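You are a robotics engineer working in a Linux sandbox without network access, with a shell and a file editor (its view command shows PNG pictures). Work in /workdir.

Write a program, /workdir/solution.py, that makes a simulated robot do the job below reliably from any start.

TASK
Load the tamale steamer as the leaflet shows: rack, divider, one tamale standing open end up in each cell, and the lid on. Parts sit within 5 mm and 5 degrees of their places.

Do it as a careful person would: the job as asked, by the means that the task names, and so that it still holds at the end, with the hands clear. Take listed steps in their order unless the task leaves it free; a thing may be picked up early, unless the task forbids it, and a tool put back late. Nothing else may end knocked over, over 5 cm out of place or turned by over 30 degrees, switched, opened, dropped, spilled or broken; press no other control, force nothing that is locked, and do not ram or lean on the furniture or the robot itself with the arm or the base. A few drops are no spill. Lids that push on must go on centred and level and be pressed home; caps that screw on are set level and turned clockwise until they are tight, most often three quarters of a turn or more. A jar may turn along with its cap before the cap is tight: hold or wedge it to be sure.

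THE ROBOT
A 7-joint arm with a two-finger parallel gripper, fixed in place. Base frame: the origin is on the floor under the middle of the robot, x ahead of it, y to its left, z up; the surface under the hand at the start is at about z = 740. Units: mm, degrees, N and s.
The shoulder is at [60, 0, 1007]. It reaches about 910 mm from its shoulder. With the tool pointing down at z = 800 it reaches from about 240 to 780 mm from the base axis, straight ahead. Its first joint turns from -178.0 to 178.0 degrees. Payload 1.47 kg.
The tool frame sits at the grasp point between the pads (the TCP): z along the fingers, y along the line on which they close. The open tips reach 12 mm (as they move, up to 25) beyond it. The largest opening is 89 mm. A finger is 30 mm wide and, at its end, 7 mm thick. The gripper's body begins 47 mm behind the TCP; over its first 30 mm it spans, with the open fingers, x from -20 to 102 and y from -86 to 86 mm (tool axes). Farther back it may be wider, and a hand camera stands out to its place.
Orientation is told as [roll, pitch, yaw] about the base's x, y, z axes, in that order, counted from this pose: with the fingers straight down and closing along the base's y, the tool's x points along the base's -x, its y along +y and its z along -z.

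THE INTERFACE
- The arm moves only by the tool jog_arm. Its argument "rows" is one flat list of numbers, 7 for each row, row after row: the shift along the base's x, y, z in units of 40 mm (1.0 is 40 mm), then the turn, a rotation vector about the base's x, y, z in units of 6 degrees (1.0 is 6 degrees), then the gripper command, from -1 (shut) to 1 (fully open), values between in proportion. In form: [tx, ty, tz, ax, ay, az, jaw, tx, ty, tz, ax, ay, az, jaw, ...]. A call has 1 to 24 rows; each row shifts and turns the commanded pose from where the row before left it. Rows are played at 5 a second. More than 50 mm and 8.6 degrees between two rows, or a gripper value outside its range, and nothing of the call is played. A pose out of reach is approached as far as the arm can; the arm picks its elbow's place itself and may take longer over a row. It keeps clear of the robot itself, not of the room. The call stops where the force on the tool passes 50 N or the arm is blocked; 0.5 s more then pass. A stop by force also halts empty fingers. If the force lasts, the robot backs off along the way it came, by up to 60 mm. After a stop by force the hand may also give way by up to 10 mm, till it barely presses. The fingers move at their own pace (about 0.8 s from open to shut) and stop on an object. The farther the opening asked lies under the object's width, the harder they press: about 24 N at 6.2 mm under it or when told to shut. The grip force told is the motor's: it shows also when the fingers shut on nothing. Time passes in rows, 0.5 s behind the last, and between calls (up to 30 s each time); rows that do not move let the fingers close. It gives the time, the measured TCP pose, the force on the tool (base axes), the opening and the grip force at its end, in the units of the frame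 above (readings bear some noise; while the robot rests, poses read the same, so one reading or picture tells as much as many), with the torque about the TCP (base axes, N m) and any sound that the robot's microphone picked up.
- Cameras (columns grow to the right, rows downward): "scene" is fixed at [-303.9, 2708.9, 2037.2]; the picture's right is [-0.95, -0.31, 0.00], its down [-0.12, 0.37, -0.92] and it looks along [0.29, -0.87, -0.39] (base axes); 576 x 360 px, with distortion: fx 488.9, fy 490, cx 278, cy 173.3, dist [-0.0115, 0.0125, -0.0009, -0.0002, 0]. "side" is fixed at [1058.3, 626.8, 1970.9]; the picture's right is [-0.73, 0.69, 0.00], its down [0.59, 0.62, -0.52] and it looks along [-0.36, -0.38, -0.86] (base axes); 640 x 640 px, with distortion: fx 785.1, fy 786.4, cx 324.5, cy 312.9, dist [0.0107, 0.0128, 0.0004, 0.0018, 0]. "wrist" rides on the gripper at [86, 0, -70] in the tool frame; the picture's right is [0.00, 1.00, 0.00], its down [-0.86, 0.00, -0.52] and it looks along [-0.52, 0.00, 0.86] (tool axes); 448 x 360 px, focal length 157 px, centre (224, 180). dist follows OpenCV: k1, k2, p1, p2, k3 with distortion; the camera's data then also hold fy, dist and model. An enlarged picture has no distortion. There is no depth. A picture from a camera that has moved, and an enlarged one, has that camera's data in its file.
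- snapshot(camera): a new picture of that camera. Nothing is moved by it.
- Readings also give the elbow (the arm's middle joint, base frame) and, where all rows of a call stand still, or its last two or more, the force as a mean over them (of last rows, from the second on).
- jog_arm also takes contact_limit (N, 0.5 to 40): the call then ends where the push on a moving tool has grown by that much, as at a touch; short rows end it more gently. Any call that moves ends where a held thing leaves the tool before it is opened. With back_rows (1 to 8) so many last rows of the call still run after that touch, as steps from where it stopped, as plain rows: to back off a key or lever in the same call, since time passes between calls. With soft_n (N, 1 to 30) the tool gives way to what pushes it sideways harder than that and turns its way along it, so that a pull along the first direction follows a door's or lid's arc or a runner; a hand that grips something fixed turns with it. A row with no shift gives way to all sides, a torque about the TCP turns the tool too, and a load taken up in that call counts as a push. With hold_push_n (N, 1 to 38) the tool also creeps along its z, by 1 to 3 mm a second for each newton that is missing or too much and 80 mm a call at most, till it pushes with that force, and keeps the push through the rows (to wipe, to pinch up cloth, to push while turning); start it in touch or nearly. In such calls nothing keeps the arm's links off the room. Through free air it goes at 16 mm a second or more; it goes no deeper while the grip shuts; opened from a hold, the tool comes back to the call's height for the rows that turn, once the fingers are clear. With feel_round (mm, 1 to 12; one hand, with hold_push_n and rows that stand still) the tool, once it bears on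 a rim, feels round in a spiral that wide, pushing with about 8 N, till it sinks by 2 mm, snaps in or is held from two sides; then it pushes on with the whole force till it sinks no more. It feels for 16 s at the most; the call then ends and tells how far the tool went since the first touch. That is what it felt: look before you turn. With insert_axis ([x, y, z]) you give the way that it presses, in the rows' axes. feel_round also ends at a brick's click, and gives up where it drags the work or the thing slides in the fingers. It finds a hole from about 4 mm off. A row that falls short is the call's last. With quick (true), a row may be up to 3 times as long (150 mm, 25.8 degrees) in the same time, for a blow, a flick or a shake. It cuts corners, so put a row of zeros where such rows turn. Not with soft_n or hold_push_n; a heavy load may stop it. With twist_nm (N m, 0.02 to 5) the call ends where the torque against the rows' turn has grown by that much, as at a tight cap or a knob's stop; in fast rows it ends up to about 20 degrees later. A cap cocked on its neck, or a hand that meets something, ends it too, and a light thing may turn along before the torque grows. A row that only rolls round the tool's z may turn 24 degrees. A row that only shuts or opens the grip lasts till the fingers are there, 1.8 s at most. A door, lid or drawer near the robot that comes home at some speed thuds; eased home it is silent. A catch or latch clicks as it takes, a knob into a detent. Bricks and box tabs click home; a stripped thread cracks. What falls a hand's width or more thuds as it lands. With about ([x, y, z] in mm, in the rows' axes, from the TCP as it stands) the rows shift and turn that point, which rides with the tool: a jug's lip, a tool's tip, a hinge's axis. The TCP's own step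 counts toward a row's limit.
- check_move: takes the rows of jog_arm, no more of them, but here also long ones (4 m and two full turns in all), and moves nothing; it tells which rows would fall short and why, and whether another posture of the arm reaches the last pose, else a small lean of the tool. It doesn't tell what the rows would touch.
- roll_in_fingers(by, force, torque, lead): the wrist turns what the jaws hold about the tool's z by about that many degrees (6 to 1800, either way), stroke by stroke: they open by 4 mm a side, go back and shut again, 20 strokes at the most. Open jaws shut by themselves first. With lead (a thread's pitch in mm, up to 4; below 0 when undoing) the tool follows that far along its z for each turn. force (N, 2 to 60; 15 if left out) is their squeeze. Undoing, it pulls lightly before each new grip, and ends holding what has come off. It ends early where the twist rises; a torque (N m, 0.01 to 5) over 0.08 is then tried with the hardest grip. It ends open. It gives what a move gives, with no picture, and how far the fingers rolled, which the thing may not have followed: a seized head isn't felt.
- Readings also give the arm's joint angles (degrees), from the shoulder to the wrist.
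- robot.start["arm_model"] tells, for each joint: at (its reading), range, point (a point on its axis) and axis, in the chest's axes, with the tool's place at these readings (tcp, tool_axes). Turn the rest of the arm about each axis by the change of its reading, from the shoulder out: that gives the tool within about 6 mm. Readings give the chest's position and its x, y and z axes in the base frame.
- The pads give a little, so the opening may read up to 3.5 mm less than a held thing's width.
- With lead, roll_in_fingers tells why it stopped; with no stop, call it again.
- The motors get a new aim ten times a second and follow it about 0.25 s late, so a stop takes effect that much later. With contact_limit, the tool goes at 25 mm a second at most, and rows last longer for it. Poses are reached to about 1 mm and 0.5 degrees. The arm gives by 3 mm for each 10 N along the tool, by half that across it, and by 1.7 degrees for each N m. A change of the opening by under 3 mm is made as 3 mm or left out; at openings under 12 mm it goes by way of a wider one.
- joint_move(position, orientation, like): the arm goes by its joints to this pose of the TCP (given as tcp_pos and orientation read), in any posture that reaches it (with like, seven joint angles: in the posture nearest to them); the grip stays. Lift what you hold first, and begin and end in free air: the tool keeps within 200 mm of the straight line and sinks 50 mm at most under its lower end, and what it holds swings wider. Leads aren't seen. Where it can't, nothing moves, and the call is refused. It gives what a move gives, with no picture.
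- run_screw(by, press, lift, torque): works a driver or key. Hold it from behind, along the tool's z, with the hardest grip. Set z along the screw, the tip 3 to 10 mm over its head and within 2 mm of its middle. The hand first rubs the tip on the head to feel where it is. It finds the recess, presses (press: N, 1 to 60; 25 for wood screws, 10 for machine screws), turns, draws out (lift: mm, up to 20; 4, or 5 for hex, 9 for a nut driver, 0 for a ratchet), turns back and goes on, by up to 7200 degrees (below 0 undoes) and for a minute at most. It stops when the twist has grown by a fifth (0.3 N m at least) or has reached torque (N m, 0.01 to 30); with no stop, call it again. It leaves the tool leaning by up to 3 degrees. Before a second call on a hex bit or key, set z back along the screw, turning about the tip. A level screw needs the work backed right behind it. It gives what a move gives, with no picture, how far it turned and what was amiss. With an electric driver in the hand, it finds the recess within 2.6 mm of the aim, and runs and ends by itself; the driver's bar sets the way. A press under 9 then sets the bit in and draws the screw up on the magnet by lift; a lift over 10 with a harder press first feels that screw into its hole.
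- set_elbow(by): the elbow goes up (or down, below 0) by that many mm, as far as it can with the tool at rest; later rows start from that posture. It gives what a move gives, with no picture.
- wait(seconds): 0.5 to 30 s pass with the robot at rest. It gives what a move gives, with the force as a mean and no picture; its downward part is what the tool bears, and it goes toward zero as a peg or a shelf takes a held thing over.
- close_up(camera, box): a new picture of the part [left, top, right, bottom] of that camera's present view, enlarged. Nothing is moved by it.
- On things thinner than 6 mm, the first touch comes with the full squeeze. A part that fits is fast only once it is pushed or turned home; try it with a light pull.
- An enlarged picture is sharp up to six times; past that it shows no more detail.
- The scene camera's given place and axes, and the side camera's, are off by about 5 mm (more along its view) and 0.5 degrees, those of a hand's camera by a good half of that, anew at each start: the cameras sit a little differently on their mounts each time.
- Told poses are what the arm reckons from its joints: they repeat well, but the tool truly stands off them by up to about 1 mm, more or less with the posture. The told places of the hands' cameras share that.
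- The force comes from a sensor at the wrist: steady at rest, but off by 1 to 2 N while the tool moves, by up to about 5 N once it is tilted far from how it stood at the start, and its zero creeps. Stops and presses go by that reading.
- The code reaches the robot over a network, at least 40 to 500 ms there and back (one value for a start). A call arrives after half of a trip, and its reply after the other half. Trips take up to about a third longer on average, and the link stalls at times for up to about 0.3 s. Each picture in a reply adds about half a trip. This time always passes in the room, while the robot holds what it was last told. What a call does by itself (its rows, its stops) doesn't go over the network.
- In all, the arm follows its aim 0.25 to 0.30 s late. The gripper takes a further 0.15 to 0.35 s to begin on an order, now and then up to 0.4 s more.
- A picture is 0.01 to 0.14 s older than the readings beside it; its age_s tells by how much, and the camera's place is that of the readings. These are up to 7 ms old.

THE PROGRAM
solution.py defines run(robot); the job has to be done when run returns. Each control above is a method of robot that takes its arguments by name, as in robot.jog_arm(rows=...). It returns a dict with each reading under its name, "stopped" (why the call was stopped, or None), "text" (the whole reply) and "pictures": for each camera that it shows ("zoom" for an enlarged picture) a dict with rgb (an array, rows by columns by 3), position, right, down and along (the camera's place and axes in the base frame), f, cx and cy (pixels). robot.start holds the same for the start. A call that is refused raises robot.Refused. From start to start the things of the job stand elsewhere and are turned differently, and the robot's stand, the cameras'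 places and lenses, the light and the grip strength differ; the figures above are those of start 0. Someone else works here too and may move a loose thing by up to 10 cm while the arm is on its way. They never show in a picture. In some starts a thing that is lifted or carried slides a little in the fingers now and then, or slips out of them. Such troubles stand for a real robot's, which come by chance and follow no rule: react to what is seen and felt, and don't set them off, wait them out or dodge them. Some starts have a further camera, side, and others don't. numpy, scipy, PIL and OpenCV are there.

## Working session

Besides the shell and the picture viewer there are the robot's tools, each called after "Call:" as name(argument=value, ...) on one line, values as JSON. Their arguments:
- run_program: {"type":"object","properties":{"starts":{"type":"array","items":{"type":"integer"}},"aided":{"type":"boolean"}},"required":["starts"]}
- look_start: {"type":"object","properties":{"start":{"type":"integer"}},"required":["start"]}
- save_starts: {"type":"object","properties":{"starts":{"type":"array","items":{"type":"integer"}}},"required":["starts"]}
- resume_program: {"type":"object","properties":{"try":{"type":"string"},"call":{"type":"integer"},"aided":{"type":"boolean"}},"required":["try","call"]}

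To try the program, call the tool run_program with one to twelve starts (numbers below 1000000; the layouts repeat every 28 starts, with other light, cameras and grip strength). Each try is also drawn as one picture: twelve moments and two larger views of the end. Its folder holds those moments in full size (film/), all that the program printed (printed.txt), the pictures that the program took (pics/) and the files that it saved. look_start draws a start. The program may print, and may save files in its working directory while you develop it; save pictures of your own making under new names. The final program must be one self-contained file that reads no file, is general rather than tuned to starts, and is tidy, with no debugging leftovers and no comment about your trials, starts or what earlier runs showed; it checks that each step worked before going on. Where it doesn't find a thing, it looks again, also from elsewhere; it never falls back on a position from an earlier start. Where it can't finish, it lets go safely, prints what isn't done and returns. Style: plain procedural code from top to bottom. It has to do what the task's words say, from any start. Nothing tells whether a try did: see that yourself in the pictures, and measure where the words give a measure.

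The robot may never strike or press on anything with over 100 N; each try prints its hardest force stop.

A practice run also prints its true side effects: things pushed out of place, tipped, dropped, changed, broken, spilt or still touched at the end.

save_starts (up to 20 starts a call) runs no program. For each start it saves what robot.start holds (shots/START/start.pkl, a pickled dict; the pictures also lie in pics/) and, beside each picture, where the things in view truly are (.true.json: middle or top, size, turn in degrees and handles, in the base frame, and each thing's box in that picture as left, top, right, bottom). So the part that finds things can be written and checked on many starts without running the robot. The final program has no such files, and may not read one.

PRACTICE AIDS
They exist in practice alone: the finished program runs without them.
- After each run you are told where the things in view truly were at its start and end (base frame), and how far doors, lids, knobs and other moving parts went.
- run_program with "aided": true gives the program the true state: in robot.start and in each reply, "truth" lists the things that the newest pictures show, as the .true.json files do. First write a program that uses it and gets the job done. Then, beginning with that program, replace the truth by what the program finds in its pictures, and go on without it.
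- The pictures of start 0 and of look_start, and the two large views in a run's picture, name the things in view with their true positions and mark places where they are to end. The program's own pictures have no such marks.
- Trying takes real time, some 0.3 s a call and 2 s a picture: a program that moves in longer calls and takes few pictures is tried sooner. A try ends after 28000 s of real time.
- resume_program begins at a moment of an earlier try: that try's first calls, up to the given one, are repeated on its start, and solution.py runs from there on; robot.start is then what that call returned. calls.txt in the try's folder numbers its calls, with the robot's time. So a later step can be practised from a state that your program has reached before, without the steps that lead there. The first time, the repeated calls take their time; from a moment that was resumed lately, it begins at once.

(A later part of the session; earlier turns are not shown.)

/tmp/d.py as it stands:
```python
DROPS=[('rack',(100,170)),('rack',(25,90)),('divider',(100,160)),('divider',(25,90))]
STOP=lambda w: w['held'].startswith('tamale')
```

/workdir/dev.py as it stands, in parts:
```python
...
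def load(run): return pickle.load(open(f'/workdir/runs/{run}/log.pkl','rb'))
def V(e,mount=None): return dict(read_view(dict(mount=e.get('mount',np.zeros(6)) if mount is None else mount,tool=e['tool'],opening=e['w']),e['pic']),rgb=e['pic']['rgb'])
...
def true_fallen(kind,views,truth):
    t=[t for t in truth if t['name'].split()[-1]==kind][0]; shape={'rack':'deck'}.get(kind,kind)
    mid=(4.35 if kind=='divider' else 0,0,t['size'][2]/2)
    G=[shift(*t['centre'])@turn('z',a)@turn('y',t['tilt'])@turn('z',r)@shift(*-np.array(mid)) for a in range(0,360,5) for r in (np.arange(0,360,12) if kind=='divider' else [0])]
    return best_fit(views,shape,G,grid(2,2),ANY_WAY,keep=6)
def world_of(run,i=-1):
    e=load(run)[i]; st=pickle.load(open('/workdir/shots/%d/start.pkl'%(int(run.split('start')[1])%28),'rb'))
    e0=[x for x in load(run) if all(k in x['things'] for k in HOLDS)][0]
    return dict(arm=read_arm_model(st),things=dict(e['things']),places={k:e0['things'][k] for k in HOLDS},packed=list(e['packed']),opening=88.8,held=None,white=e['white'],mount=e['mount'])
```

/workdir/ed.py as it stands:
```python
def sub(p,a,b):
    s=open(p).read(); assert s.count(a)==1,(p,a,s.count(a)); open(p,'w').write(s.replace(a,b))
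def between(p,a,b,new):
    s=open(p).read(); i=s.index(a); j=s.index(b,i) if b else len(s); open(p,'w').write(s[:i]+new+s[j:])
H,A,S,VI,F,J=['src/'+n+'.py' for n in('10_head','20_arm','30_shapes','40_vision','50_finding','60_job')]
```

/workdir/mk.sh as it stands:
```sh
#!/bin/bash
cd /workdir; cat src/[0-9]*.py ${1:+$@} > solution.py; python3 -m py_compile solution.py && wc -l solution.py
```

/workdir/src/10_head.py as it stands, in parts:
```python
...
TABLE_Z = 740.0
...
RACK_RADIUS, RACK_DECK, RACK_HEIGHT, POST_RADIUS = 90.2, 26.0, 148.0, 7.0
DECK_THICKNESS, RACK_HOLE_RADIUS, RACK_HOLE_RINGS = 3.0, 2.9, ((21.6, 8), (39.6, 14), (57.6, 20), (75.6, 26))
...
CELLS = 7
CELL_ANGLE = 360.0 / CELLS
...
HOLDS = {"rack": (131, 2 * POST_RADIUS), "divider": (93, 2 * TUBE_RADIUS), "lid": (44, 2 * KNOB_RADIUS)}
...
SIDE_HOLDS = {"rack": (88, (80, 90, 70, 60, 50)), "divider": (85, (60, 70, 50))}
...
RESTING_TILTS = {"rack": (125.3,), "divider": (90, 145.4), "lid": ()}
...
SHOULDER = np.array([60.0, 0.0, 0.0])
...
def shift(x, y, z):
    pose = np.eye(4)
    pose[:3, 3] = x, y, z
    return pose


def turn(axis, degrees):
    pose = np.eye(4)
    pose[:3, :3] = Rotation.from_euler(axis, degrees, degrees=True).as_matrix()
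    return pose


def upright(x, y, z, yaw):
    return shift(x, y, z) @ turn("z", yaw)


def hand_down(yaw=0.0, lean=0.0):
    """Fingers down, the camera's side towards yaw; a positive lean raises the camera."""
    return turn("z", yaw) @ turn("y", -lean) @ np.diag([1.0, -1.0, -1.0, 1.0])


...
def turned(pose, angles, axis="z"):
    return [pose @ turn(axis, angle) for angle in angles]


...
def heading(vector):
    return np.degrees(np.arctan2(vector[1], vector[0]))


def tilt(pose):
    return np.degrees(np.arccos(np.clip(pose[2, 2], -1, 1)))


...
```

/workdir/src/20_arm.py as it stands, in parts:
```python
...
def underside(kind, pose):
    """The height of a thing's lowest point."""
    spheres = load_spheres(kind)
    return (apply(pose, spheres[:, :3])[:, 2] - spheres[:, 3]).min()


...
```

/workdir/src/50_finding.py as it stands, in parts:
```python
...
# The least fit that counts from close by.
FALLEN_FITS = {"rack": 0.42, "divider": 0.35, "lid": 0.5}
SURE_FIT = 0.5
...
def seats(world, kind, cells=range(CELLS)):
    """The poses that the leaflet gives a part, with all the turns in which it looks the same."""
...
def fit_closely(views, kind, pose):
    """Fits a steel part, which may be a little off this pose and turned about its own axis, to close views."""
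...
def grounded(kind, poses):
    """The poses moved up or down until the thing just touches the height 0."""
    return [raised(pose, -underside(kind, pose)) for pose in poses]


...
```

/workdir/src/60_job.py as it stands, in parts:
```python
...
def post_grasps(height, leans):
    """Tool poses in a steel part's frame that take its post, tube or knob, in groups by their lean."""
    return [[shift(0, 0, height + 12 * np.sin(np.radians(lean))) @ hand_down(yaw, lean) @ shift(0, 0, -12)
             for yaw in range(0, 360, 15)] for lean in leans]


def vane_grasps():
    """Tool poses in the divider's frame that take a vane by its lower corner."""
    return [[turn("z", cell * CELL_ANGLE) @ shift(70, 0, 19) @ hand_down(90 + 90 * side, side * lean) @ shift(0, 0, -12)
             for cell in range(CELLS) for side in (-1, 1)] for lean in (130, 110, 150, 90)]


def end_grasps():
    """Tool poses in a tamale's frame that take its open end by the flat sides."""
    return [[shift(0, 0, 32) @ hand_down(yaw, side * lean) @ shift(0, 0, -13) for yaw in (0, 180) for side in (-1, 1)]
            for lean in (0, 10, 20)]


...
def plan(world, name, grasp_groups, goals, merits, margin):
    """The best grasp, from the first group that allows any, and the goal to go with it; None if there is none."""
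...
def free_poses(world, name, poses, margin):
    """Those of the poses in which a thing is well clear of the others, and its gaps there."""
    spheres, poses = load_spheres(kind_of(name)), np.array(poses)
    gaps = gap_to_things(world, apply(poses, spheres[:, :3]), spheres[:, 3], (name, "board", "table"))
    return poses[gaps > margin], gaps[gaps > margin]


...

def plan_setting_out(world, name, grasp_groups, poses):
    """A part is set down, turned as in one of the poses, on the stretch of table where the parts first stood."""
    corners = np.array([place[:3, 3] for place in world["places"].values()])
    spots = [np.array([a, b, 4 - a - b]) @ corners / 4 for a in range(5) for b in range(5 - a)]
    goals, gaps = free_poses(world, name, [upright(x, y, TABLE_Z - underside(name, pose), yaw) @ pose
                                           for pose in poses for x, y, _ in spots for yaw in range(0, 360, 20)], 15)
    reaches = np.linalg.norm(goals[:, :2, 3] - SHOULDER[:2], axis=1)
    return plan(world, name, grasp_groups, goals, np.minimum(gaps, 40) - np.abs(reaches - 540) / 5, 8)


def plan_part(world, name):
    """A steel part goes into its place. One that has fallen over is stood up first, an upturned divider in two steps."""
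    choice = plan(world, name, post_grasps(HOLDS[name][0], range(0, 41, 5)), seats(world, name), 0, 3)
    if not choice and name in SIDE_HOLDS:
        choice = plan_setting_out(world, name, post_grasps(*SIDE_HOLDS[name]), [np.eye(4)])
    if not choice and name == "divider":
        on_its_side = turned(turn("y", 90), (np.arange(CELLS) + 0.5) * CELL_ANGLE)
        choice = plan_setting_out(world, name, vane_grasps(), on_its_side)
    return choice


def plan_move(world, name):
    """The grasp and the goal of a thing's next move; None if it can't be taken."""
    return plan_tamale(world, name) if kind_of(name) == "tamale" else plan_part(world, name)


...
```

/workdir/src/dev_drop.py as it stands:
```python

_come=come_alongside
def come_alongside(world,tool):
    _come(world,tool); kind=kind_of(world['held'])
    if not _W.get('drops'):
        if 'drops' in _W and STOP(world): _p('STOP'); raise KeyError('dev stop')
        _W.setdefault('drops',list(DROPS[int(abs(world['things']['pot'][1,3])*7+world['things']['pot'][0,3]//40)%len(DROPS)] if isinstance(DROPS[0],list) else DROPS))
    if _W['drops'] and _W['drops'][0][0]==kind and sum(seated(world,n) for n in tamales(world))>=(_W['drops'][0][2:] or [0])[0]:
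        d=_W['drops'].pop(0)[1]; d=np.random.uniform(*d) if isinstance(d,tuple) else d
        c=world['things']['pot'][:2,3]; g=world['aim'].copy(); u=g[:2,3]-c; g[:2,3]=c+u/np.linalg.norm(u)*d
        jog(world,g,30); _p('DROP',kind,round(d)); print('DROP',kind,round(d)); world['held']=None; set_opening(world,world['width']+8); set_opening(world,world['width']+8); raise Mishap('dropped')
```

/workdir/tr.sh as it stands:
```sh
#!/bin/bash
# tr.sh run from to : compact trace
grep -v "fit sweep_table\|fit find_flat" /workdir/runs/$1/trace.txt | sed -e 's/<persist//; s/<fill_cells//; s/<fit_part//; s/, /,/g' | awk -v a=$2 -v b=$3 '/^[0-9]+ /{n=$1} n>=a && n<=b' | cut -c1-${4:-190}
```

```bash
cd /workdir && export OMP_NUM_THREADS=1 OPENBLAS_NUM_THREADS=1 && python3 - <<'E'
exec(open('ed.py').read())
sub(F,'{"rack": 0.42,','{"rack": 0.45,')
between(J,'def vane_grasps():','def end_grasps','''def edge_grasps(kind):
    """Tool poses in a part's frame that take the rack's deck between two legs, or a vane by its lower corner."""
    if kind == "rack":
        pads = [turn("z", 30 + 60 * k) @ shift(76, 0, RACK_DECK - DECK_THICKNESS / 2) @ turn("x", 90) for k in range(6)]
        leans = ((90,), (70, 110))
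    else:
        pads = [turn("z", cell * CELL_ANGLE) @ shift(70, 0, 19) for cell in range(CELLS)]
        leans = ((130,), (110,), (150,), (90,))
    return [[pad @ hand_down(90 + 90 * side, side * lean) @ shift(0, 0, -12)
             for pad in pads for side in (-1, 1) for lean in group] for group in leans]


''')
between(J,'def plan_setting_out(','def plan_move','''def plan_setting_out(world, name, grasp_groups, poses):
    """A part is set down, turned as in one of the poses, on the stretch of table where the parts first stood."""
    corners = np.array([place[:3, 3] for place in world["places"].values()])
    spots = [np.array([a, b, 4 - a - b]) @ corners / 4 for a in range(5) for b in range(5 - a)]
    goals, gaps = free_poses(world, name, [upright(x, y, TABLE_Z, yaw) @ pose for pose in grounded(name, poses)
                                           for x, y, _ in spots for yaw in range(0, 360, 20)], 15)
    reaches = np.linalg.norm(goals[:, :2, 3] - SHOULDER[:2], axis=1)
    merits = np.minimum(gaps, 40) - np.abs(reaches - 540) / 5 - 20 * goals[:, 0, 2]
    return plan(world, name, grasp_groups, goals, merits, 8)


def plan_part(world, name):
    """A steel part goes into its place. One that has fallen over is stood up first, or else laid where it can be."""
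    choice = plan(world, name, post_grasps(HOLDS[name][0], range(0, 41, 5)), seats(world, name), 0, 3)
    if choice or name == "lid":
        return choice
    count = 6 if name == "rack" else CELLS
    on_its_side = turned(turn("y", RESTING_TILTS[name][0]), 180 + np.arange(count) * 360 / count)
    return (plan_setting_out(world, name, post_grasps(*SIDE_HOLDS[name]), [np.eye(4)])
            or plan_setting_out(world, name, edge_grasps(name), on_its_side))


''')
E
cat > /tmp/t.py <<'E'
exec(open('/workdir/dev.py').read())
for run in ('015_start9',):
  L=load(run); i=[i for i,e in enumerate(L) if e['tag'].startswith('look_from_two_sides<find_fallen')][2]
  w=world_of(run,i); vs=[V(L[i]),V(L[i+1])]; P,q=true_fallen('rack',vs,L[i]['truth']); P,q=fit_closely(vs,'rack',P); w['things']['rack']=P
  for k in range(3):
    t=time.process_time(); c=plan_part(w,'rack'); print(run,c and (c[1][:3,3],tilt(c[1]),heading(c[1][:,2]),180-tilt(c[0]),180-tilt(w['things']['rack']@c[0]),180-tilt(c[1]@c[0])),time.process_time()-t)
    w['things']['rack']=c[1]
print(underside('divider',turn('y',90)@turn('z',180)),underside('divider',turn('y',90)))
E
python3 /tmp/t.py
```

```text
015_start9 (array([ 540.21, -265.78,  829.27]), np.float64(125.3), np.float64(180.0), np.float64(90.0), np.float64(56.12332460623294), np.float64(45.02518582667045)) 0.8186227559999999
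015_start9 (array([ 540.21, -265.78,  740.  ]), np.float64(8.537736462515939e-07), np.float64(0.0), np.float64(79.99999999999999), np.float64(45.29999999999998), np.float64(80.0)) 0.30568908699999997
015_start9 (array([584.48,  -1.83, 744.  ]), np.float64(2.091309789151873e-06), np.float64(0.0), np.float64(0.0), np.float64(8.537736562175269e-07), np.float64(2.091309795559937e-06)) 1.107472686
-80.41109424343249 -88.7
```

```bash
cd /workdir && ./mk.sh src/dev_tail.py /tmp/d.py src/dev_drop.py
```

```text
1480 solution.py
```

Call:
run_program(starts=[4,7,9,2], aided=true)

```text
start 4: the program ran to its end; ended at 367 s after 207 calls; force stops 0; side effects: none; picture: runs/016_start4/film.png
truly, at the start (base frame, mm): steamer pot middle [485.0, 129.0, 819.0], turned 5.0 degrees; steamer rack middle [437.0, -164.0, 814.0], turned 6.0 degrees; steamer divider middle [730.0, -115.0, 796.0], turned 157.0 degrees; husk tamale middle [438.0, 560.0, 768.0], turned -98.0 degrees; husk tamale middle [428.0, 483.0, 768.0], turned -98.0 degrees; husk tamale middle [418.0, 405.0, 768.0], turned -98.0 degrees; husk tamale middle [408.0, 328.0, 768.0], turned -98.0 degrees; husk tamale middle [580.0, 502.0, 768.0], turned -98.0 degrees; husk tamale middle [570.0, 425.0, 768.0], turned -98.0 degrees; husk tamale middle [560.0, 347.0, 768.0], turned -98.0 degrees; steamer lid middle [424.0, -421.0, 766.0], turned 103.0 degrees
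truly, at the end (base frame, mm): steamer pot middle [485.0, 130.0, 819.0], turned 5.0 degrees; steamer rack middle [539.0, -101.0, 786.0], turned -70.0 degrees; steamer divider middle [731.0, -115.0, 796.0], turned 157.0 degrees; husk tamale middle [438.0, 560.0, 768.0], turned -98.0 degrees; husk tamale middle [428.0, 483.0, 768.0], turned -98.0 degrees; husk tamale middle [418.0, 405.0, 768.0], turned -98.0 degrees; husk tamale middle [408.0, 328.0, 768.0], turned -98.0 degrees; husk tamale middle [580.0, 502.0, 768.0], turned -98.0 degrees; husk tamale middle [570.0, 425.0, 768.0], turned -98.0 degrees; husk tamale middle [560.0, 347.0, 768.0], turned -98.0 degrees; steamer lid middle [424.0, -421.0, 766.0], turned 103.0 degrees
DROP rack 155
Mishap: dropped.
Mishap: it found no way there; nothing moved.
Mishap: it found no way there; nothing moved.
Mishap: it found no way there; nothing moved.
Mishap: it found no way there; nothing moved.
Mishap: it found no way there; nothing moved.
Mishap: it found no way there; nothing moved.
Stopped, as it went wrong too often. Not done: rack, divider, tamales, lid.

start 7: the program ran to its end; ended at 473 s after 194 calls; force stops 0; side effects: none; picture: runs/016_start7/film.png
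truly, at the start (base frame, mm): steamer pot middle [494.0, -6.0, 819.0], turned 1.0 degrees; steamer rack middle [374.0, -229.0, 814.0], turned -90.0 degrees; steamer divider middle [654.0, -217.0, 796.0], turned -89.0 degrees; husk tamale middle [388.0, 330.0, 768.0], turned -80.0 degrees; husk tamale middle [402.0, 254.0, 768.0], turned -80.0 degrees; husk tamale middle [416.0, 177.0, 768.0], turned -80.0 degrees; husk tamale middle [527.0, 395.0, 768.0], turned -80.0 degrees; husk tamale middle [541.0, 319.0, 768.0], turned -80.0 degrees; husk tamale middle [555.0, 242.0, 768.0], turned -80.0 degrees; steamer lid middle [447.0, -464.0, 766.0], turned -176.0 degrees
truly, at the end (base frame, mm): steamer pot middle [493.0, -4.0, 819.0], turned 2.0 degrees; steamer rack middle [415.0, -234.0, 786.0], turned -60.0 degrees; steamer divider middle [655.0, -220.0, 796.0], turned -87.0 degrees; husk tamale middle [402.0, 254.0, 768.0], turned -80.0 degrees; husk tamale middle [416.0, 177.0, 768.0], turned -80.0 degrees; husk tamale middle [527.0, 395.0, 768.0], turned -80.0 degrees; husk tamale middle [541.0, 319.0, 768.0], turned -80.0 degrees; steamer lid middle [447.0, -464.0, 766.0], turned -176.0 degrees
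Mishap: the rack slipped out of the fingers.
Mishap: the rack is not where it should be.
DROP rack 132
Mishap: dropped.
Mishap: the rack is not where it should be.
Mishap: there is no clear way for the arm.
Mishap: the rack is not where it should be.
Mishap: it found no way there; nothing moved.
Stopped, as it went wrong too often. Not done: rack, divider, tamales, lid.

start 9: the program ran to its end; ended at 398 s after 197 calls; force stops 0; side effects: none; picture: runs/016_start9/film.png
truly, at the start (base frame, mm): steamer pot middle [584.0, -2.0, 819.0], turned 4.0 degrees; steamer rack middle [465.0, -261.0, 814.0], turned -84.0 degrees; steamer divider middle [752.0, -286.0, 796.0], turned 62.0 degrees; husk tamale middle [411.0, 415.0, 768.0], turned -89.0 degrees; husk tamale middle [413.0, 337.0, 768.0], turned -89.0 degrees; husk tamale middle [414.0, 259.0, 768.0], turned -89.0 degrees; husk tamale middle [415.0, 181.0, 768.0], turned -89.0 degrees; husk tamale middle [560.0, 378.0, 768.0], turned -89.0 degrees; husk tamale middle [561.0, 300.0, 768.0], turned -89.0 degrees; husk tamale middle [562.0, 222.0, 768.0], turned -89.0 degrees; steamer lid middle [509.0, -493.0, 766.0], turned 87.0 degrees; tamale board middle [488.0, 299.0, 746.0], turned -89.0 degrees
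truly, at the end (base frame, mm): steamer pot middle [584.0, -2.0, 819.0], turned 4.0 degrees; steamer rack middle [492.0, -195.0, 786.0], turned -59.0 degrees; steamer divider middle [752.0, -286.0, 796.0], turned 62.0 degrees; husk tamale middle [560.0, 378.0, 768.0], turned -89.0 degrees; husk tamale middle [561.0, 300.0, 768.0], turned -89.0 degrees; husk tamale middle [562.0, 222.0, 768.0], turned -89.0 degrees; steamer lid middle [509.0, -493.0, 766.0], turned 87.0 degrees
DROP rack 122
Mishap: dropped.
Mishap: it found no way there; nothing moved.
Mishap: the rack is not where it should be.
Mishap: it found no way there; nothing moved.
Mishap: the rack is not where it should be.
Mishap: it found no way there; nothing moved.
Mishap: the rack is not where it should be.
Stopped, as it went wrong too often. Not done: rack, divider, tamales, lid.

start 2: the program ran to its end; ended at 1244 s after 628 calls; force stops 0; side effects: none; picture: runs/016_start2/film.png
truly, at the start (base frame, mm): steamer pot middle [425.0, 7.0, 819.0], turned -1.0 degrees; steamer rack middle [365.0, -202.0, 814.0], turned -180.0 degrees; steamer divider middle [725.0, -187.0, 796.0], turned 77.0 degrees; husk tamale middle [357.0, 447.0, 768.0], turned -83.0 degrees; husk tamale middle [367.0, 370.0, 768.0], turned -83.0 degrees; husk tamale middle [377.0, 292.0, 768.0], turned -83.0 degrees; husk tamale middle [386.0, 215.0, 768.0], turned -83.0 degrees; husk tamale middle [509.0, 427.0, 768.0], turned -83.0 degrees; husk tamale middle [519.0, 349.0, 768.0], turned -83.0 degrees; husk tamale middle [528.0, 272.0, 768.0], turned -83.0 degrees; steamer lid middle [414.0, -483.0, 766.0], turned -42.0 degrees; tamale board middle [446.0, 340.0, 746.0], turned -83.0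 degrees
truly, at the end (base frame, mm): steamer pot middle [424.0, 13.0, 819.0], turned -2.0 degrees; steamer rack middle [424.0, 13.0, 818.0], turned 178.0 degrees; steamer divider middle [425.0, 9.0, 826.0], turned 101.0 degrees; husk tamale middle [413.0, 77.0, 827.0], turned 101.0 degrees; husk tamale middle [464.0, 61.0, 827.0], turned 48.0 degrees; husk tamale middle [488.0, 9.0, 827.0], turned -1.0 degrees; husk tamale middle [322.0, 145.0, 759.0], turned -91.0 degrees; husk tamale middle [407.0, -51.0, 827.0], turned -104.0 degrees; husk tamale middle [364.0, -14.0, 827.0], turned -157.0 degrees; husk tamale middle [368.0, 42.0, 827.0], turned 153.0 degrees; steamer lid middle [414.0, -483.0, 766.0], turned -42.0 degrees; tamale board middle [446.0, 340.0, 746.0], turned -83.0 degrees
DROP rack 152
Mishap: dropped.
Mishap: the pot is not where it was.
Mishap: the tamale slipped out of the fingers.
Mishap: no tamale is left that can be taken.
Mishap: no tamale is left that can be taken.
Mishap: no tamale is left that can be taken.
Mishap: no tamale is left that can be taken.
Mishap: no tamale is left that can be taken.
Mishap: no tamale is left that can be taken.
Mishap: no tamale is left that can be taken.
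Mishap: no tamale is left that can be taken.
Mishap: no tamale is left that can be taken.
Mishap: no tamale is left that can be taken.
Mishap: the tamale slipped out of the fingers.
Stopped, as it went wrong too often. Not done: tamales, lid.
```

```bash
cd /workdir; F='fit look_into_pot\|travel<survey\|travel<view\|PIC.*survey\|fit_closely deck'; ./tr.sh 016_start4 44 75 170 | grep -v "$F"; echo; ./tr.sh 016_start9 44 105 170 | grep -v "$F"
```

```text
49 PIC 18 look_from_two_sides<look_into_pot<find_everything
51 PIC 19 look_from_two_sides<look_into_pot<find_everything
    fit fit_closely rack q 0.19 [483.2,131.5,723.2] err [4.2,286.8,-105.2] yaw -53.6 tilt 4.0/125 0.2s
    fit fit_closely rack q 0.18 [483.1,131.1,723.5] err [4.1,286.5,-104.9] yaw -1.4 tilt 3.8/125 0.2s
    fit fit_closely rack q 0.18 [485.4,131.5,885.5] err [6.4,286.9,57.0] yaw -94.2 tilt 0.1/125 0.2s
    fit fit_closely rack q 0.19 [483.2,131.1,723.2] err [4.3,286.5,-105.2] yaw 9.5 tilt 2.6/125 0.2s
    fit fit_closely rack q 0.18 [482.9,131.3,724.2] err [3.9,286.7,-104.2] yaw -28.1 tilt 6.6/125 0.2s
    fit fit_closely rack q 0.18 [483.4,131.7,723.7] err [4.4,287.1,-104.7] yaw -122.0 tilt 4.4/125 0.2s
    fit fit_closely rack q 0.18 [482.7,131.2,725.5] err [3.8,286.6,-102.9] yaw -22.2 tilt 9.2/125 0.2s
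    fit fit_closely rack q 0.17 [483.3,131.1,725.0] err [4.3,286.5,-103.4] yaw 67.3 tilt 11.5/125 0.2s
    fit fit_closely rack q 0.17 [482.7,131.2,726.3] err [3.7,286.6,-102.2] yaw -22.9 tilt 10.5/125 0.2s
    fit fit_closely rack q 0.17 [483.3,131.1,725.0] err [4.3,286.5,-103.4] yaw 66.7 tilt 11.5/125 0.2s
    fit fit_closely rack q 0.17 [483.6,132.0,725.6] err [4.7,287.4,-102.8] yaw -132.7 tilt 10.7/125 0.2s
    fit fit_closely rack q 0.17 [482.7,131.3,727.0] err [3.7,286.7,-101.5] yaw -23.6 tilt 11.7/125 0.2s
53 PIC 20 look_from_two_sides<find_fallen_part<find_everything
55 PIC 21 look_from_two_sides<find_fallen_part<find_everything
    fit fit_closely rack q 0.65 [581.6,-91.2,826.6] err [102.6,64.2,-1.9] yaw -174.6 tilt 126.0/125 0.3s
    fit fit_closely rack q 0.65 [583.1,-90.5,826.1] err [104.2,64.9,-2.4] yaw -175.1 tilt 124.9/125 0.3s
    fit fit_closely rack q 0.65 [583.1,-90.5,826.1] err [104.2,64.9,-2.4] yaw -175.1 tilt 124.9/125 0.3s
    fit fit_closely rack q 0.40 [586.0,-89.1,832.6] err [107.0,66.3,4.1] yaw -179.0 tilt 130.2/125 0.3s
    fit fit_closely rack q 0.19 [527.1,-126.5,826.3] err [48.1,28.9,-2.1] yaw 3.8 tilt 120.9/125 0.3s
    fit fit_closely rack q 0.65 [581.7,-90.9,826.6] err [102.7,64.5,-1.8] yaw -174.4 tilt 125.8/125 0.3s
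    fit fit_closely rack q 0.20 [579.7,-78.6,822.3] err [100.7,76.8,-6.2] yaw 173.2 tilt 128.1/125 0.3s
    fit fit_closely rack q 0.13 [573.7,-31.9,824.5] err [94.7,123.5,-3.9] yaw 128.8 tilt 120.3/125 0.3s
    fit fit_closely rack q 0.13 [572.3,-30.9,828.6] err [93.4,124.5,0.1] yaw 129.4 tilt 121.8/125 0.4s
    fit fit_closely rack q 0.10 [575.3,-37.7,830.6] err [96.3,117.7,2.1] yaw 130.6 tilt 122.0/125 0.3s
    fit fit_closely rack q 0.09 [621.8,-181.0,823.3] err [142.8,-25.6,-5.1] yaw 74.3 tilt 122.7/125 0.4s
    fit fit_closely rack q 0.08 [631.0,-175.6,816.3] err [152.0,-20.2,-12.1] yaw 75.0 tilt 126.4/125 0.4s
    plan rack ([510.0,-147.0,740.0],'tilt',0,'lean',80) 0.4s
56 110.1 travel<move [466.2,-168.9,870.5] [-15.9,-46.7,40.6] F [0.2,-2.2,-0.3] w 88.8 0.1 cmd 88.8 q [-27,-4,-7,149,88,37,36] 
57 111.0 travel<move [454.4,-161.7,833.0] [-9.2,-44.9,35.8] F [0.5,-2.2,-0.3] w 88.8 0.0 cmd 88.8 q [-27,1,-7,149,88,37,36] 
58 PIC 22 inspect<move
    fit fit_closely rack q 0.68 [583.0,-90.7,828.4] err [104.0,64.7,-0.1] yaw -174.5 tilt 124.8/125 0.1s
    plan rack ([510.0,-147.0,740.0],'tilt',0,'lean',80) 0.3s
59 112.4 jog<travel<pick_up [455.0,-162.6,835.5] [-10.0,-44.9,36.4] F [0.2,-2.2,-0.4] w 88.8 0.2 cmd 88.8 q [-27,0,-7,149,88,37,36] 
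60 114.2 set_opening<pick_up<move [454.9,-162.5,835.5] [-10.0,-44.9,36.4] F [0.2,-2.2,-0.6] w 43.9 0.0 cmd 44.0 q [-27,0,-7,149,88,37,36] 
61 118.0 jog<take_hold<pick_up [507.9,-140.8,779.8] [-10.0,-44.9,36.5] F [0.0,-2.2,-0.1] w 43.9 0.0 cmd 44.0 q [-23,16,-3,140,104,34,25] 
62 119.8 set_opening<take_hold<pick_up [507.9,-140.5,779.5] [-10.0,-44.9,36.5] F [-0.1,-2.2,-0.1] w 13.6 28.0 cmd 0.0 q [-23,16,-3,140,104,34,25] 
63 121.2 jog<pick_up<move [507.6,-141.2,830.3] [-10.0,-44.7,36.5] F [0.2,-1.8,-1.1] w 13.6 28.1 cmd 0.0 q [-22,6,-4,142,95,33,37] 
64 joint_move REFUSED it found no way there; nothing moved
MISHAP it found no way there; nothing moved
65 122.2 jog<back_off<back_off [507.9,-141.8,845.5] [-10.0,-44.7,36.5] F [0.1,-2.2,-1.3] w 13.6 27.6 cmd 0.0 q [-22,4,-4,142,91,32,41] 
66 123.2 jog<travel<put_down [507.3,-140.6,829.7] [-10.0,-44.7,36.4] F [0.3,-1.9,-1.4] w 13.6 27.7 cmd 0.0 q [-22,7,-4,142,95,33,37] 
67 PIC 23 inspect_grip<put_down<back_off
    fit inspect_grip rack q 0.27 [583.0,-91.5,878.9] err [104.0,64.9,0.5] yaw -174.7 tilt 124.7/125 0.1s
    fit inspect_grip rack q 0.28 [582.3,-92.1,879.1] err [103.3,64.3,0.6] yaw -174.6 tilt 125.5/125 0.1s
68 126.6 jog<back_off<back_off [508.8,-140.4,779.7] [-10.1,-45.0,36.6] F [0.4,-2.0,-0.5] w 13.6 27.3 cmd 0.0 q [-22,16,-4,140,105,35,25] stopped in row 12: the force on t
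69 128.5 set_opening<let_go<back_off [508.2,-140.9,779.7] [-10.1,-44.5,36.5] F [0.1,-2.0,-0.2] w 43.7 0.0 cmd 44.0 q [-22,16,-4,140,104,34,25] 
70 130.3 jog<let_go<back_off [501.3,-130.9,869.2] [-10.1,-43.9,36.5] F [0.1,-2.0,-0.4] w 43.7 0.1 cmd 44.0 q [-21,-2,-3,145,86,30,47] 
71 132.3 jog<back_off<back_off [491.9,-116.8,999.3] [-10.2,-43.4,36.4] F [0.2,-2.1,-0.1] w 43.7 0.1 cmd 44.0 q [-24,-22,0,146,57,37,82] 
72 134.3 set_opening<back_off<back_off [492.1,-116.9,999.3] [-10.1,-43.5,36.4] F [0.2,-2.3,0.0] w 88.3 0.1 cmd 88.8 q [-24,-22,0,146,57,37,82] 

49 PIC 18 look_from_two_sides<look_into_pot<find_everything
51 PIC 19 look_from_two_sides<look_into_pot<find_everything
    fit fit_closely rack q 0.19 [583.4,-1.1,726.3] err [-83.3,314.9,-102.1] yaw -156.6 tilt 4.5/125 0.2s
    fit fit_closely rack q 0.20 [584.9,-1.6,885.6] err [-81.8,314.4,57.1] yaw 51.0 tilt 0.4/125 0.2s
    fit fit_closely rack q 0.19 [583.8,-2.2,726.5] err [-82.9,313.8,-101.9] yaw -5.1 tilt 6.1/125 0.2s
    fit fit_closely rack q 0.20 [583.7,-0.8,726.8] err [-83.1,315.2,-101.7] yaw 171.5 tilt 5.8/125 0.2s
    fit fit_closely rack q 0.18 [582.9,-1.7,726.8] err [-83.8,314.3,-101.6] yaw -103.1 tilt 7.9/125 0.2s
    fit fit_closely rack q 0.18 [583.3,-1.0,727.5] err [-83.5,314.9,-101.0] yaw -123.8 tilt 7.5/125 0.2s
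    fit fit_closely rack q 0.18 [583.0,-1.8,727.6] err [-83.7,314.2,-100.8] yaw -97.1 tilt 8.6/125 0.2s
    fit fit_closely rack q 0.17 [582.7,-2.0,728.6] err [-84.0,314.0,-99.8] yaw -95.7 tilt 11.4/125 0.2s
    fit fit_closely rack q 0.17 [583.0,-1.8,728.7] err [-83.8,314.2,-99.7] yaw -98.9 tilt 11.3/125 0.2s
    fit fit_closely rack q 0.18 [583.2,-0.8,728.0] err [-83.5,315.1,-100.4] yaw -134.9 tilt 7.5/125 0.2s
    fit fit_closely rack q 0.16 [585.2,-1.7,723.1] err [-81.5,314.3,-105.3] yaw -96.3 tilt 19.8/125 0.2s
    fit fit_closely rack q 0.16 [585.4,-1.5,722.8] err [-81.4,314.5,-105.7] yaw -100.5 tilt 17.9/125 0.2s
53 PIC 20 look_from_two_sides<find_fallen_part<find_everything
55 PIC 21 look_from_two_sides<find_fallen_part<find_everything
    fit fit_closely rack q 0.61 [638.1,-199.5,827.7] err [-28.6,116.5,-0.7] yaw 173.0 tilt 126.0/125 0.4s
    fit fit_closely rack q 0.61 [638.1,-199.5,827.7] err [-28.6,116.5,-0.7] yaw 173.0 tilt 126.0/125 0.4s
    fit fit_closely rack q 0.61 [638.1,-199.5,827.7] err [-28.6,116.4,-0.7] yaw 173.0 tilt 126.0/125 0.4s
    fit fit_closely rack q 0.18 [664.2,-254.2,829.1] err [-2.5,61.7,0.6] yaw 22.0 tilt 128.9/125 0.4s
    fit fit_closely rack q 0.18 [664.2,-254.1,829.1] err [-2.5,61.8,0.7] yaw 22.0 tilt 128.7/125 0.4s
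    fit fit_closely rack q 0.58 [638.1,-199.6,826.5] err [-28.6,116.4,-1.9] yaw 173.0 tilt 126.2/125 0.3s
    fit fit_closely rack q 0.09 [728.3,-268.4,837.5] err [61.6,47.6,9.1] yaw 65.8 tilt 125.2/125 0.3s
    fit fit_closely rack q 0.08 [730.3,-268.5,834.9] err [63.6,47.5,6.5] yaw 64.8 tilt 125.1/125 0.4s
    fit fit_closely rack q 0.05 [731.9,-260.8,818.2] err [65.1,55.2,-10.2] yaw 71.1 tilt 124.9/125 0.4s
    fit fit_closely rack q 0.15 [689.0,-344.3,832.6] err [22.3,-28.4,4.2] yaw 32.3 tilt 130.1/125 0.3s
    fit fit_closely rack q 0.14 [700.0,-342.3,841.9] err [33.3,-26.3,13.5] yaw 45.1 tilt 125.7/125 0.3s
    fit fit_closely rack q 0.12 [720.7,-298.1,841.2] err [54.0,17.8,12.7] yaw 51.6 tilt 124.5/125 0.3s
    plan rack ([540.0,-266.0,829.0],'tilt',125,'lean',90) 0.8s
56 118.2 travel<move [528.2,-305.4,902.8] [-47.8,37.3,156.1] F [0.2,0.1,0.0] w 88.8 0.0 cmd 88.8 q [-51,24,-1,110,66,69,-84] 
57 PIC 22 inspect<move
    fit fit_closely rack q 0.71 [640.6,-193.4,824.7] err [-26.1,122.5,-3.7] yaw 174.4 tilt 126.0/125 0.2s
    plan rack ([540.0,-266.0,829.0],'tilt',125,'lean',90) 0.8s
58 120.5 jog<travel<pick_up [531.1,-301.0,898.9] [-48.5,38.3,156.3] F [0.1,0.2,0.4] w 88.8 0.0 cmd 88.8 q [-51,24,-1,110,67,69,-86] 
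59 122.6 set_opening<pick_up<move [531.0,-301.1,898.9] [-48.5,38.2,156.3] F [0.1,0.2,0.1] w 31.5 0.1 cmd 32.0 q [-51,24,-1,110,67,69,-86] 
60 126.4 jog<take_hold<pick_up [585.4,-258.4,855.8] [-48.6,38.2,156.3] F [0.2,0.2,0.4] w 31.5 0.0 cmd 32.0 q [-46,30,3,109,73,60,-88] 
61 128.3 set_opening<take_hold<pick_up [585.2,-258.9,856.3] [-48.3,38.4,156.4] F [-0.2,-0.1,0.9] w 3.2 25.1 cmd 0.0 q [-46,30,3,109,73,60,-89] 
62 129.8 jog<pick_up<move [585.0,-258.4,905.8] [-48.4,38.1,156.4] F [0.3,0.4,-0.8] w 2.8 25.3 cmd 0.0 q [-46,24,2,109,70,62,-83] 
63 132.4 travel<put_down<move [476.1,-309.6,927.4] [-39.5,-24.2,108.5] F [0.3,0.3,-1.1] w 2.8 25.3 cmd 0.0 q [-53,16,-1,110,48,71,2] 
64 PIC 23 inspect_grip<put_down<move
    fit inspect_grip rack q 0.56 [540.3,-265.6,880.3] err [61.1,66.0,-3.2] yaw 87.8 tilt 125.4/125 0.1s
    fit inspect_grip rack q 0.59 [538.2,-268.9,883.3] err [59.1,62.7,-0.2] yaw 87.9 tilt 125.5/125 0.2s
65 133.9 jog<travel<put_down [476.0,-307.8,927.5] [-38.8,-23.2,107.8] F [0.2,0.5,-1.2] w 2.8 25.7 cmd 0.0 q [-52,15,-1,111,48,69,2] 
66 136.3 jog<lower<put_down [476.0,-308.1,883.6] [-38.8,-23.3,107.8] F [0.0,0.3,-1.2] w 2.8 25.0 cmd 0.0 q [-52,20,-1,113,50,65,-2] 
67 139.7 jog<lower<put_down [476.3,-308.7,873.1] [-38.9,-23.2,107.8] F [0.1,0.4,0.6] w 2.8 25.1 cmd 0.0 q [-52,21,-1,113,51,64,-3] stopped in row 12: the force on the too
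68 141.4 set_opening<let_go<put_down [476.3,-308.7,873.1] [-38.9,-23.3,107.8] F [0.1,0.2,0.3] w 32.0 0.1 cmd 32.0 q [-52,21,-1,113,51,64,-3] 
69 143.3 jog<let_go<put_down [423.5,-308.9,947.4] [-39.0,-23.1,107.6] F [0.1,0.0,0.1] w 32.0 0.1 cmd 32.0 q [-55,9,-5,116,46,74,0] 
    plan rack ([540.0,-266.0,740.0],'tilt',0,'lean',80) 0.3s
70 146.3 travel<move [384.3,-261.2,890.9] [-25.6,-45.5,6.4] F [-0.1,-0.5,0.1] w 32.0 0.0 cmd 32.0 q [-38,-14,1,153,142,12,9] 
71 147.4 travel<move [395.4,-242.9,833.7] [-17.4,-44.8,3.5] F [0.0,-0.1,-0.3] w 32.0 0.1 cmd 32.0 q [-37,-4,0,153,141,19,10] 
72 PIC 24 inspect<move
    fit fit_closely rack q 0.61 [539.2,-270.8,828.2] err [62.2,60.8,-0.2] yaw 90.1 tilt 125.1/125 0.1s
    plan rack ([540.0,-266.0,740.0],'tilt',0,'lean',80) 0.3s
73 149.9 travel<pick_up<move [392.5,-271.0,836.0] [-0.6,-45.0,0.5] F [0.1,0.0,-0.1] w 32.0 0.0 cmd 32.0 q [-41,-1,-7,150,95,32,46] 
74 151.6 set_opening<pick_up<move [392.5,-270.9,835.9] [0.1,-45.2,0.1] F [0.1,0.2,0.0] w 44.0 0.1 cmd 44.0 q [-41,-1,-7,150,94,32,46] 
75 155.5 jog<take_hold<pick_up [449.3,-271.0,780.1] [0.1,-45.2,0.1] F [-0.2,-0.3,0.1] w 44.0 0.1 cmd 44.0 q [-42,16,1,139,111,30,34] 
76 157.6 set_opening<take_hold<pick_up [449.4,-271.0,780.1] [0.1,-45.2,0.1] F [0.0,-0.2,0.3] w 13.5 28.0 cmd 0.0 q [-42,16,1,139,111,30,34] 
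77 159.1 jog<pick_up<move [449.1,-270.4,829.6] [0.1,-45.0,0.1] F [0.1,-0.2,-1.4] w 13.5 27.7 cmd 0.0 q [-42,6,1,142,100,28,47] 
78 joint_move REFUSED it found no way there; nothing moved
MISHAP it found no way there; nothing moved
79 160.4 jog<back_off<back_off [449.1,-270.6,845.2] [0.1,-45.0,0.1] F [0.0,-0.2,-1.2] w 13.5 27.9 cmd 0.0 q [-42,4,1,142,97,28,51] 
80 161.4 jog<travel<put_down [449.3,-270.7,829.9] [0.1,-45.1,0.0] F [0.2,0.1,-1.1] w 13.5 27.3 cmd 0.0 q [-42,7,1,142,100,28,47] 
81 PIC 25 inspect_grip<put_down<back_off
    fit inspect_grip rack q 0.26 [539.2,-270.3,878.6] err [62.2,61.3,0.1] yaw 90.0 tilt 124.8/125 0.1s
    fit inspect_grip rack q 0.27 [539.8,-270.1,878.6] err [62.8,61.5,0.1] yaw 90.0 tilt 123.6/125 0.1s
82 164.9 jog<back_off<back_off [449.1,-271.1,780.1] [0.1,-45.3,0.1] F [-0.5,0.0,-0.2] w 13.5 27.9 cmd 0.0 q [-42,16,0,139,111,30,34] stopped in row 12: the force on the t
83 166.6 set_opening<let_go<back_off [449.1,-271.2,780.1] [0.1,-45.3,0.1] F [0.1,-0.1,0.0] w 43.5 0.0 cmd 44.0 q [-42,16,0,139,111,30,34] 
84 168.7 jog<let_go<back_off [449.2,-270.7,870.0] [0.1,-45.2,0.0] F [-0.3,-0.2,-0.3] w 43.5 0.1 cmd 44.0 q [-41,0,0,143,91,28,58] 
85 170.9 jog<back_off<back_off [449.1,-269.4,1000.0] [0.0,-44.8,0.0] F [-0.1,0.2,0.0] w 43.5 0.0 cmd 44.0 q [-44,-18,1,142,59,34,93] 
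86 173.0 set_opening<back_off<back_off [449.1,-269.6,1000.2] [0.0,-44.9,0.0] F [-0.4,-0.3,0.0] w 88.8 0.0 cmd 88.8 q [-44,-18,1,142,59,34,93] 
94 PIC 29 look_from_two_sides<look_into_pot<find_everything
96 PIC 30 look_from_two_sides<look_into_pot<find_everything
    plan rack ([540.0,-266.0,740.0],'tilt',0,'lean',80) 0.3s
97 196.5 travel<move [383.6,-268.8,893.1] [-25.5,-45.5,6.5] F [0.0,-0.1,0.0] w 88.8 0.1 cmd 88.8 q [-36,-14,-1,153,139,12,11] 
98 197.6 travel<move [393.9,-248.1,834.1] [-17.4,-45.2,3.8] F [-0.1,0.1,-0.2] w 88.8 0.1 cmd 88.8 q [-36,-4,-2,153,139,20,11] 
99 PIC 31 inspect<move
    fit fit_closely rack q 0.05 [535.2,-254.4,829.3] err [88.7,33.0,0.9] yaw 128.9 tilt 124.4/125 0.1s
MISHAP the rack is not where it should be
100 200.2 jog<back_off<back_off [398.4,-217.0,981.2] [-17.4,-45.1,3.8] F [-0.4,-0.5,0.3] w 88.8 0.0 cmd 88.8 q [-32,-36,5,164,62,8,98] 
101 201.5 set_opening<back_off<back_off [398.6,-217.2,981.3] [-17.3,-45.2,3.8] F [-0.1,-0.1,-0.1] w 88.8 0.1 cmd 88.8 q [-31,-36,4,164,63,8,98] 
```

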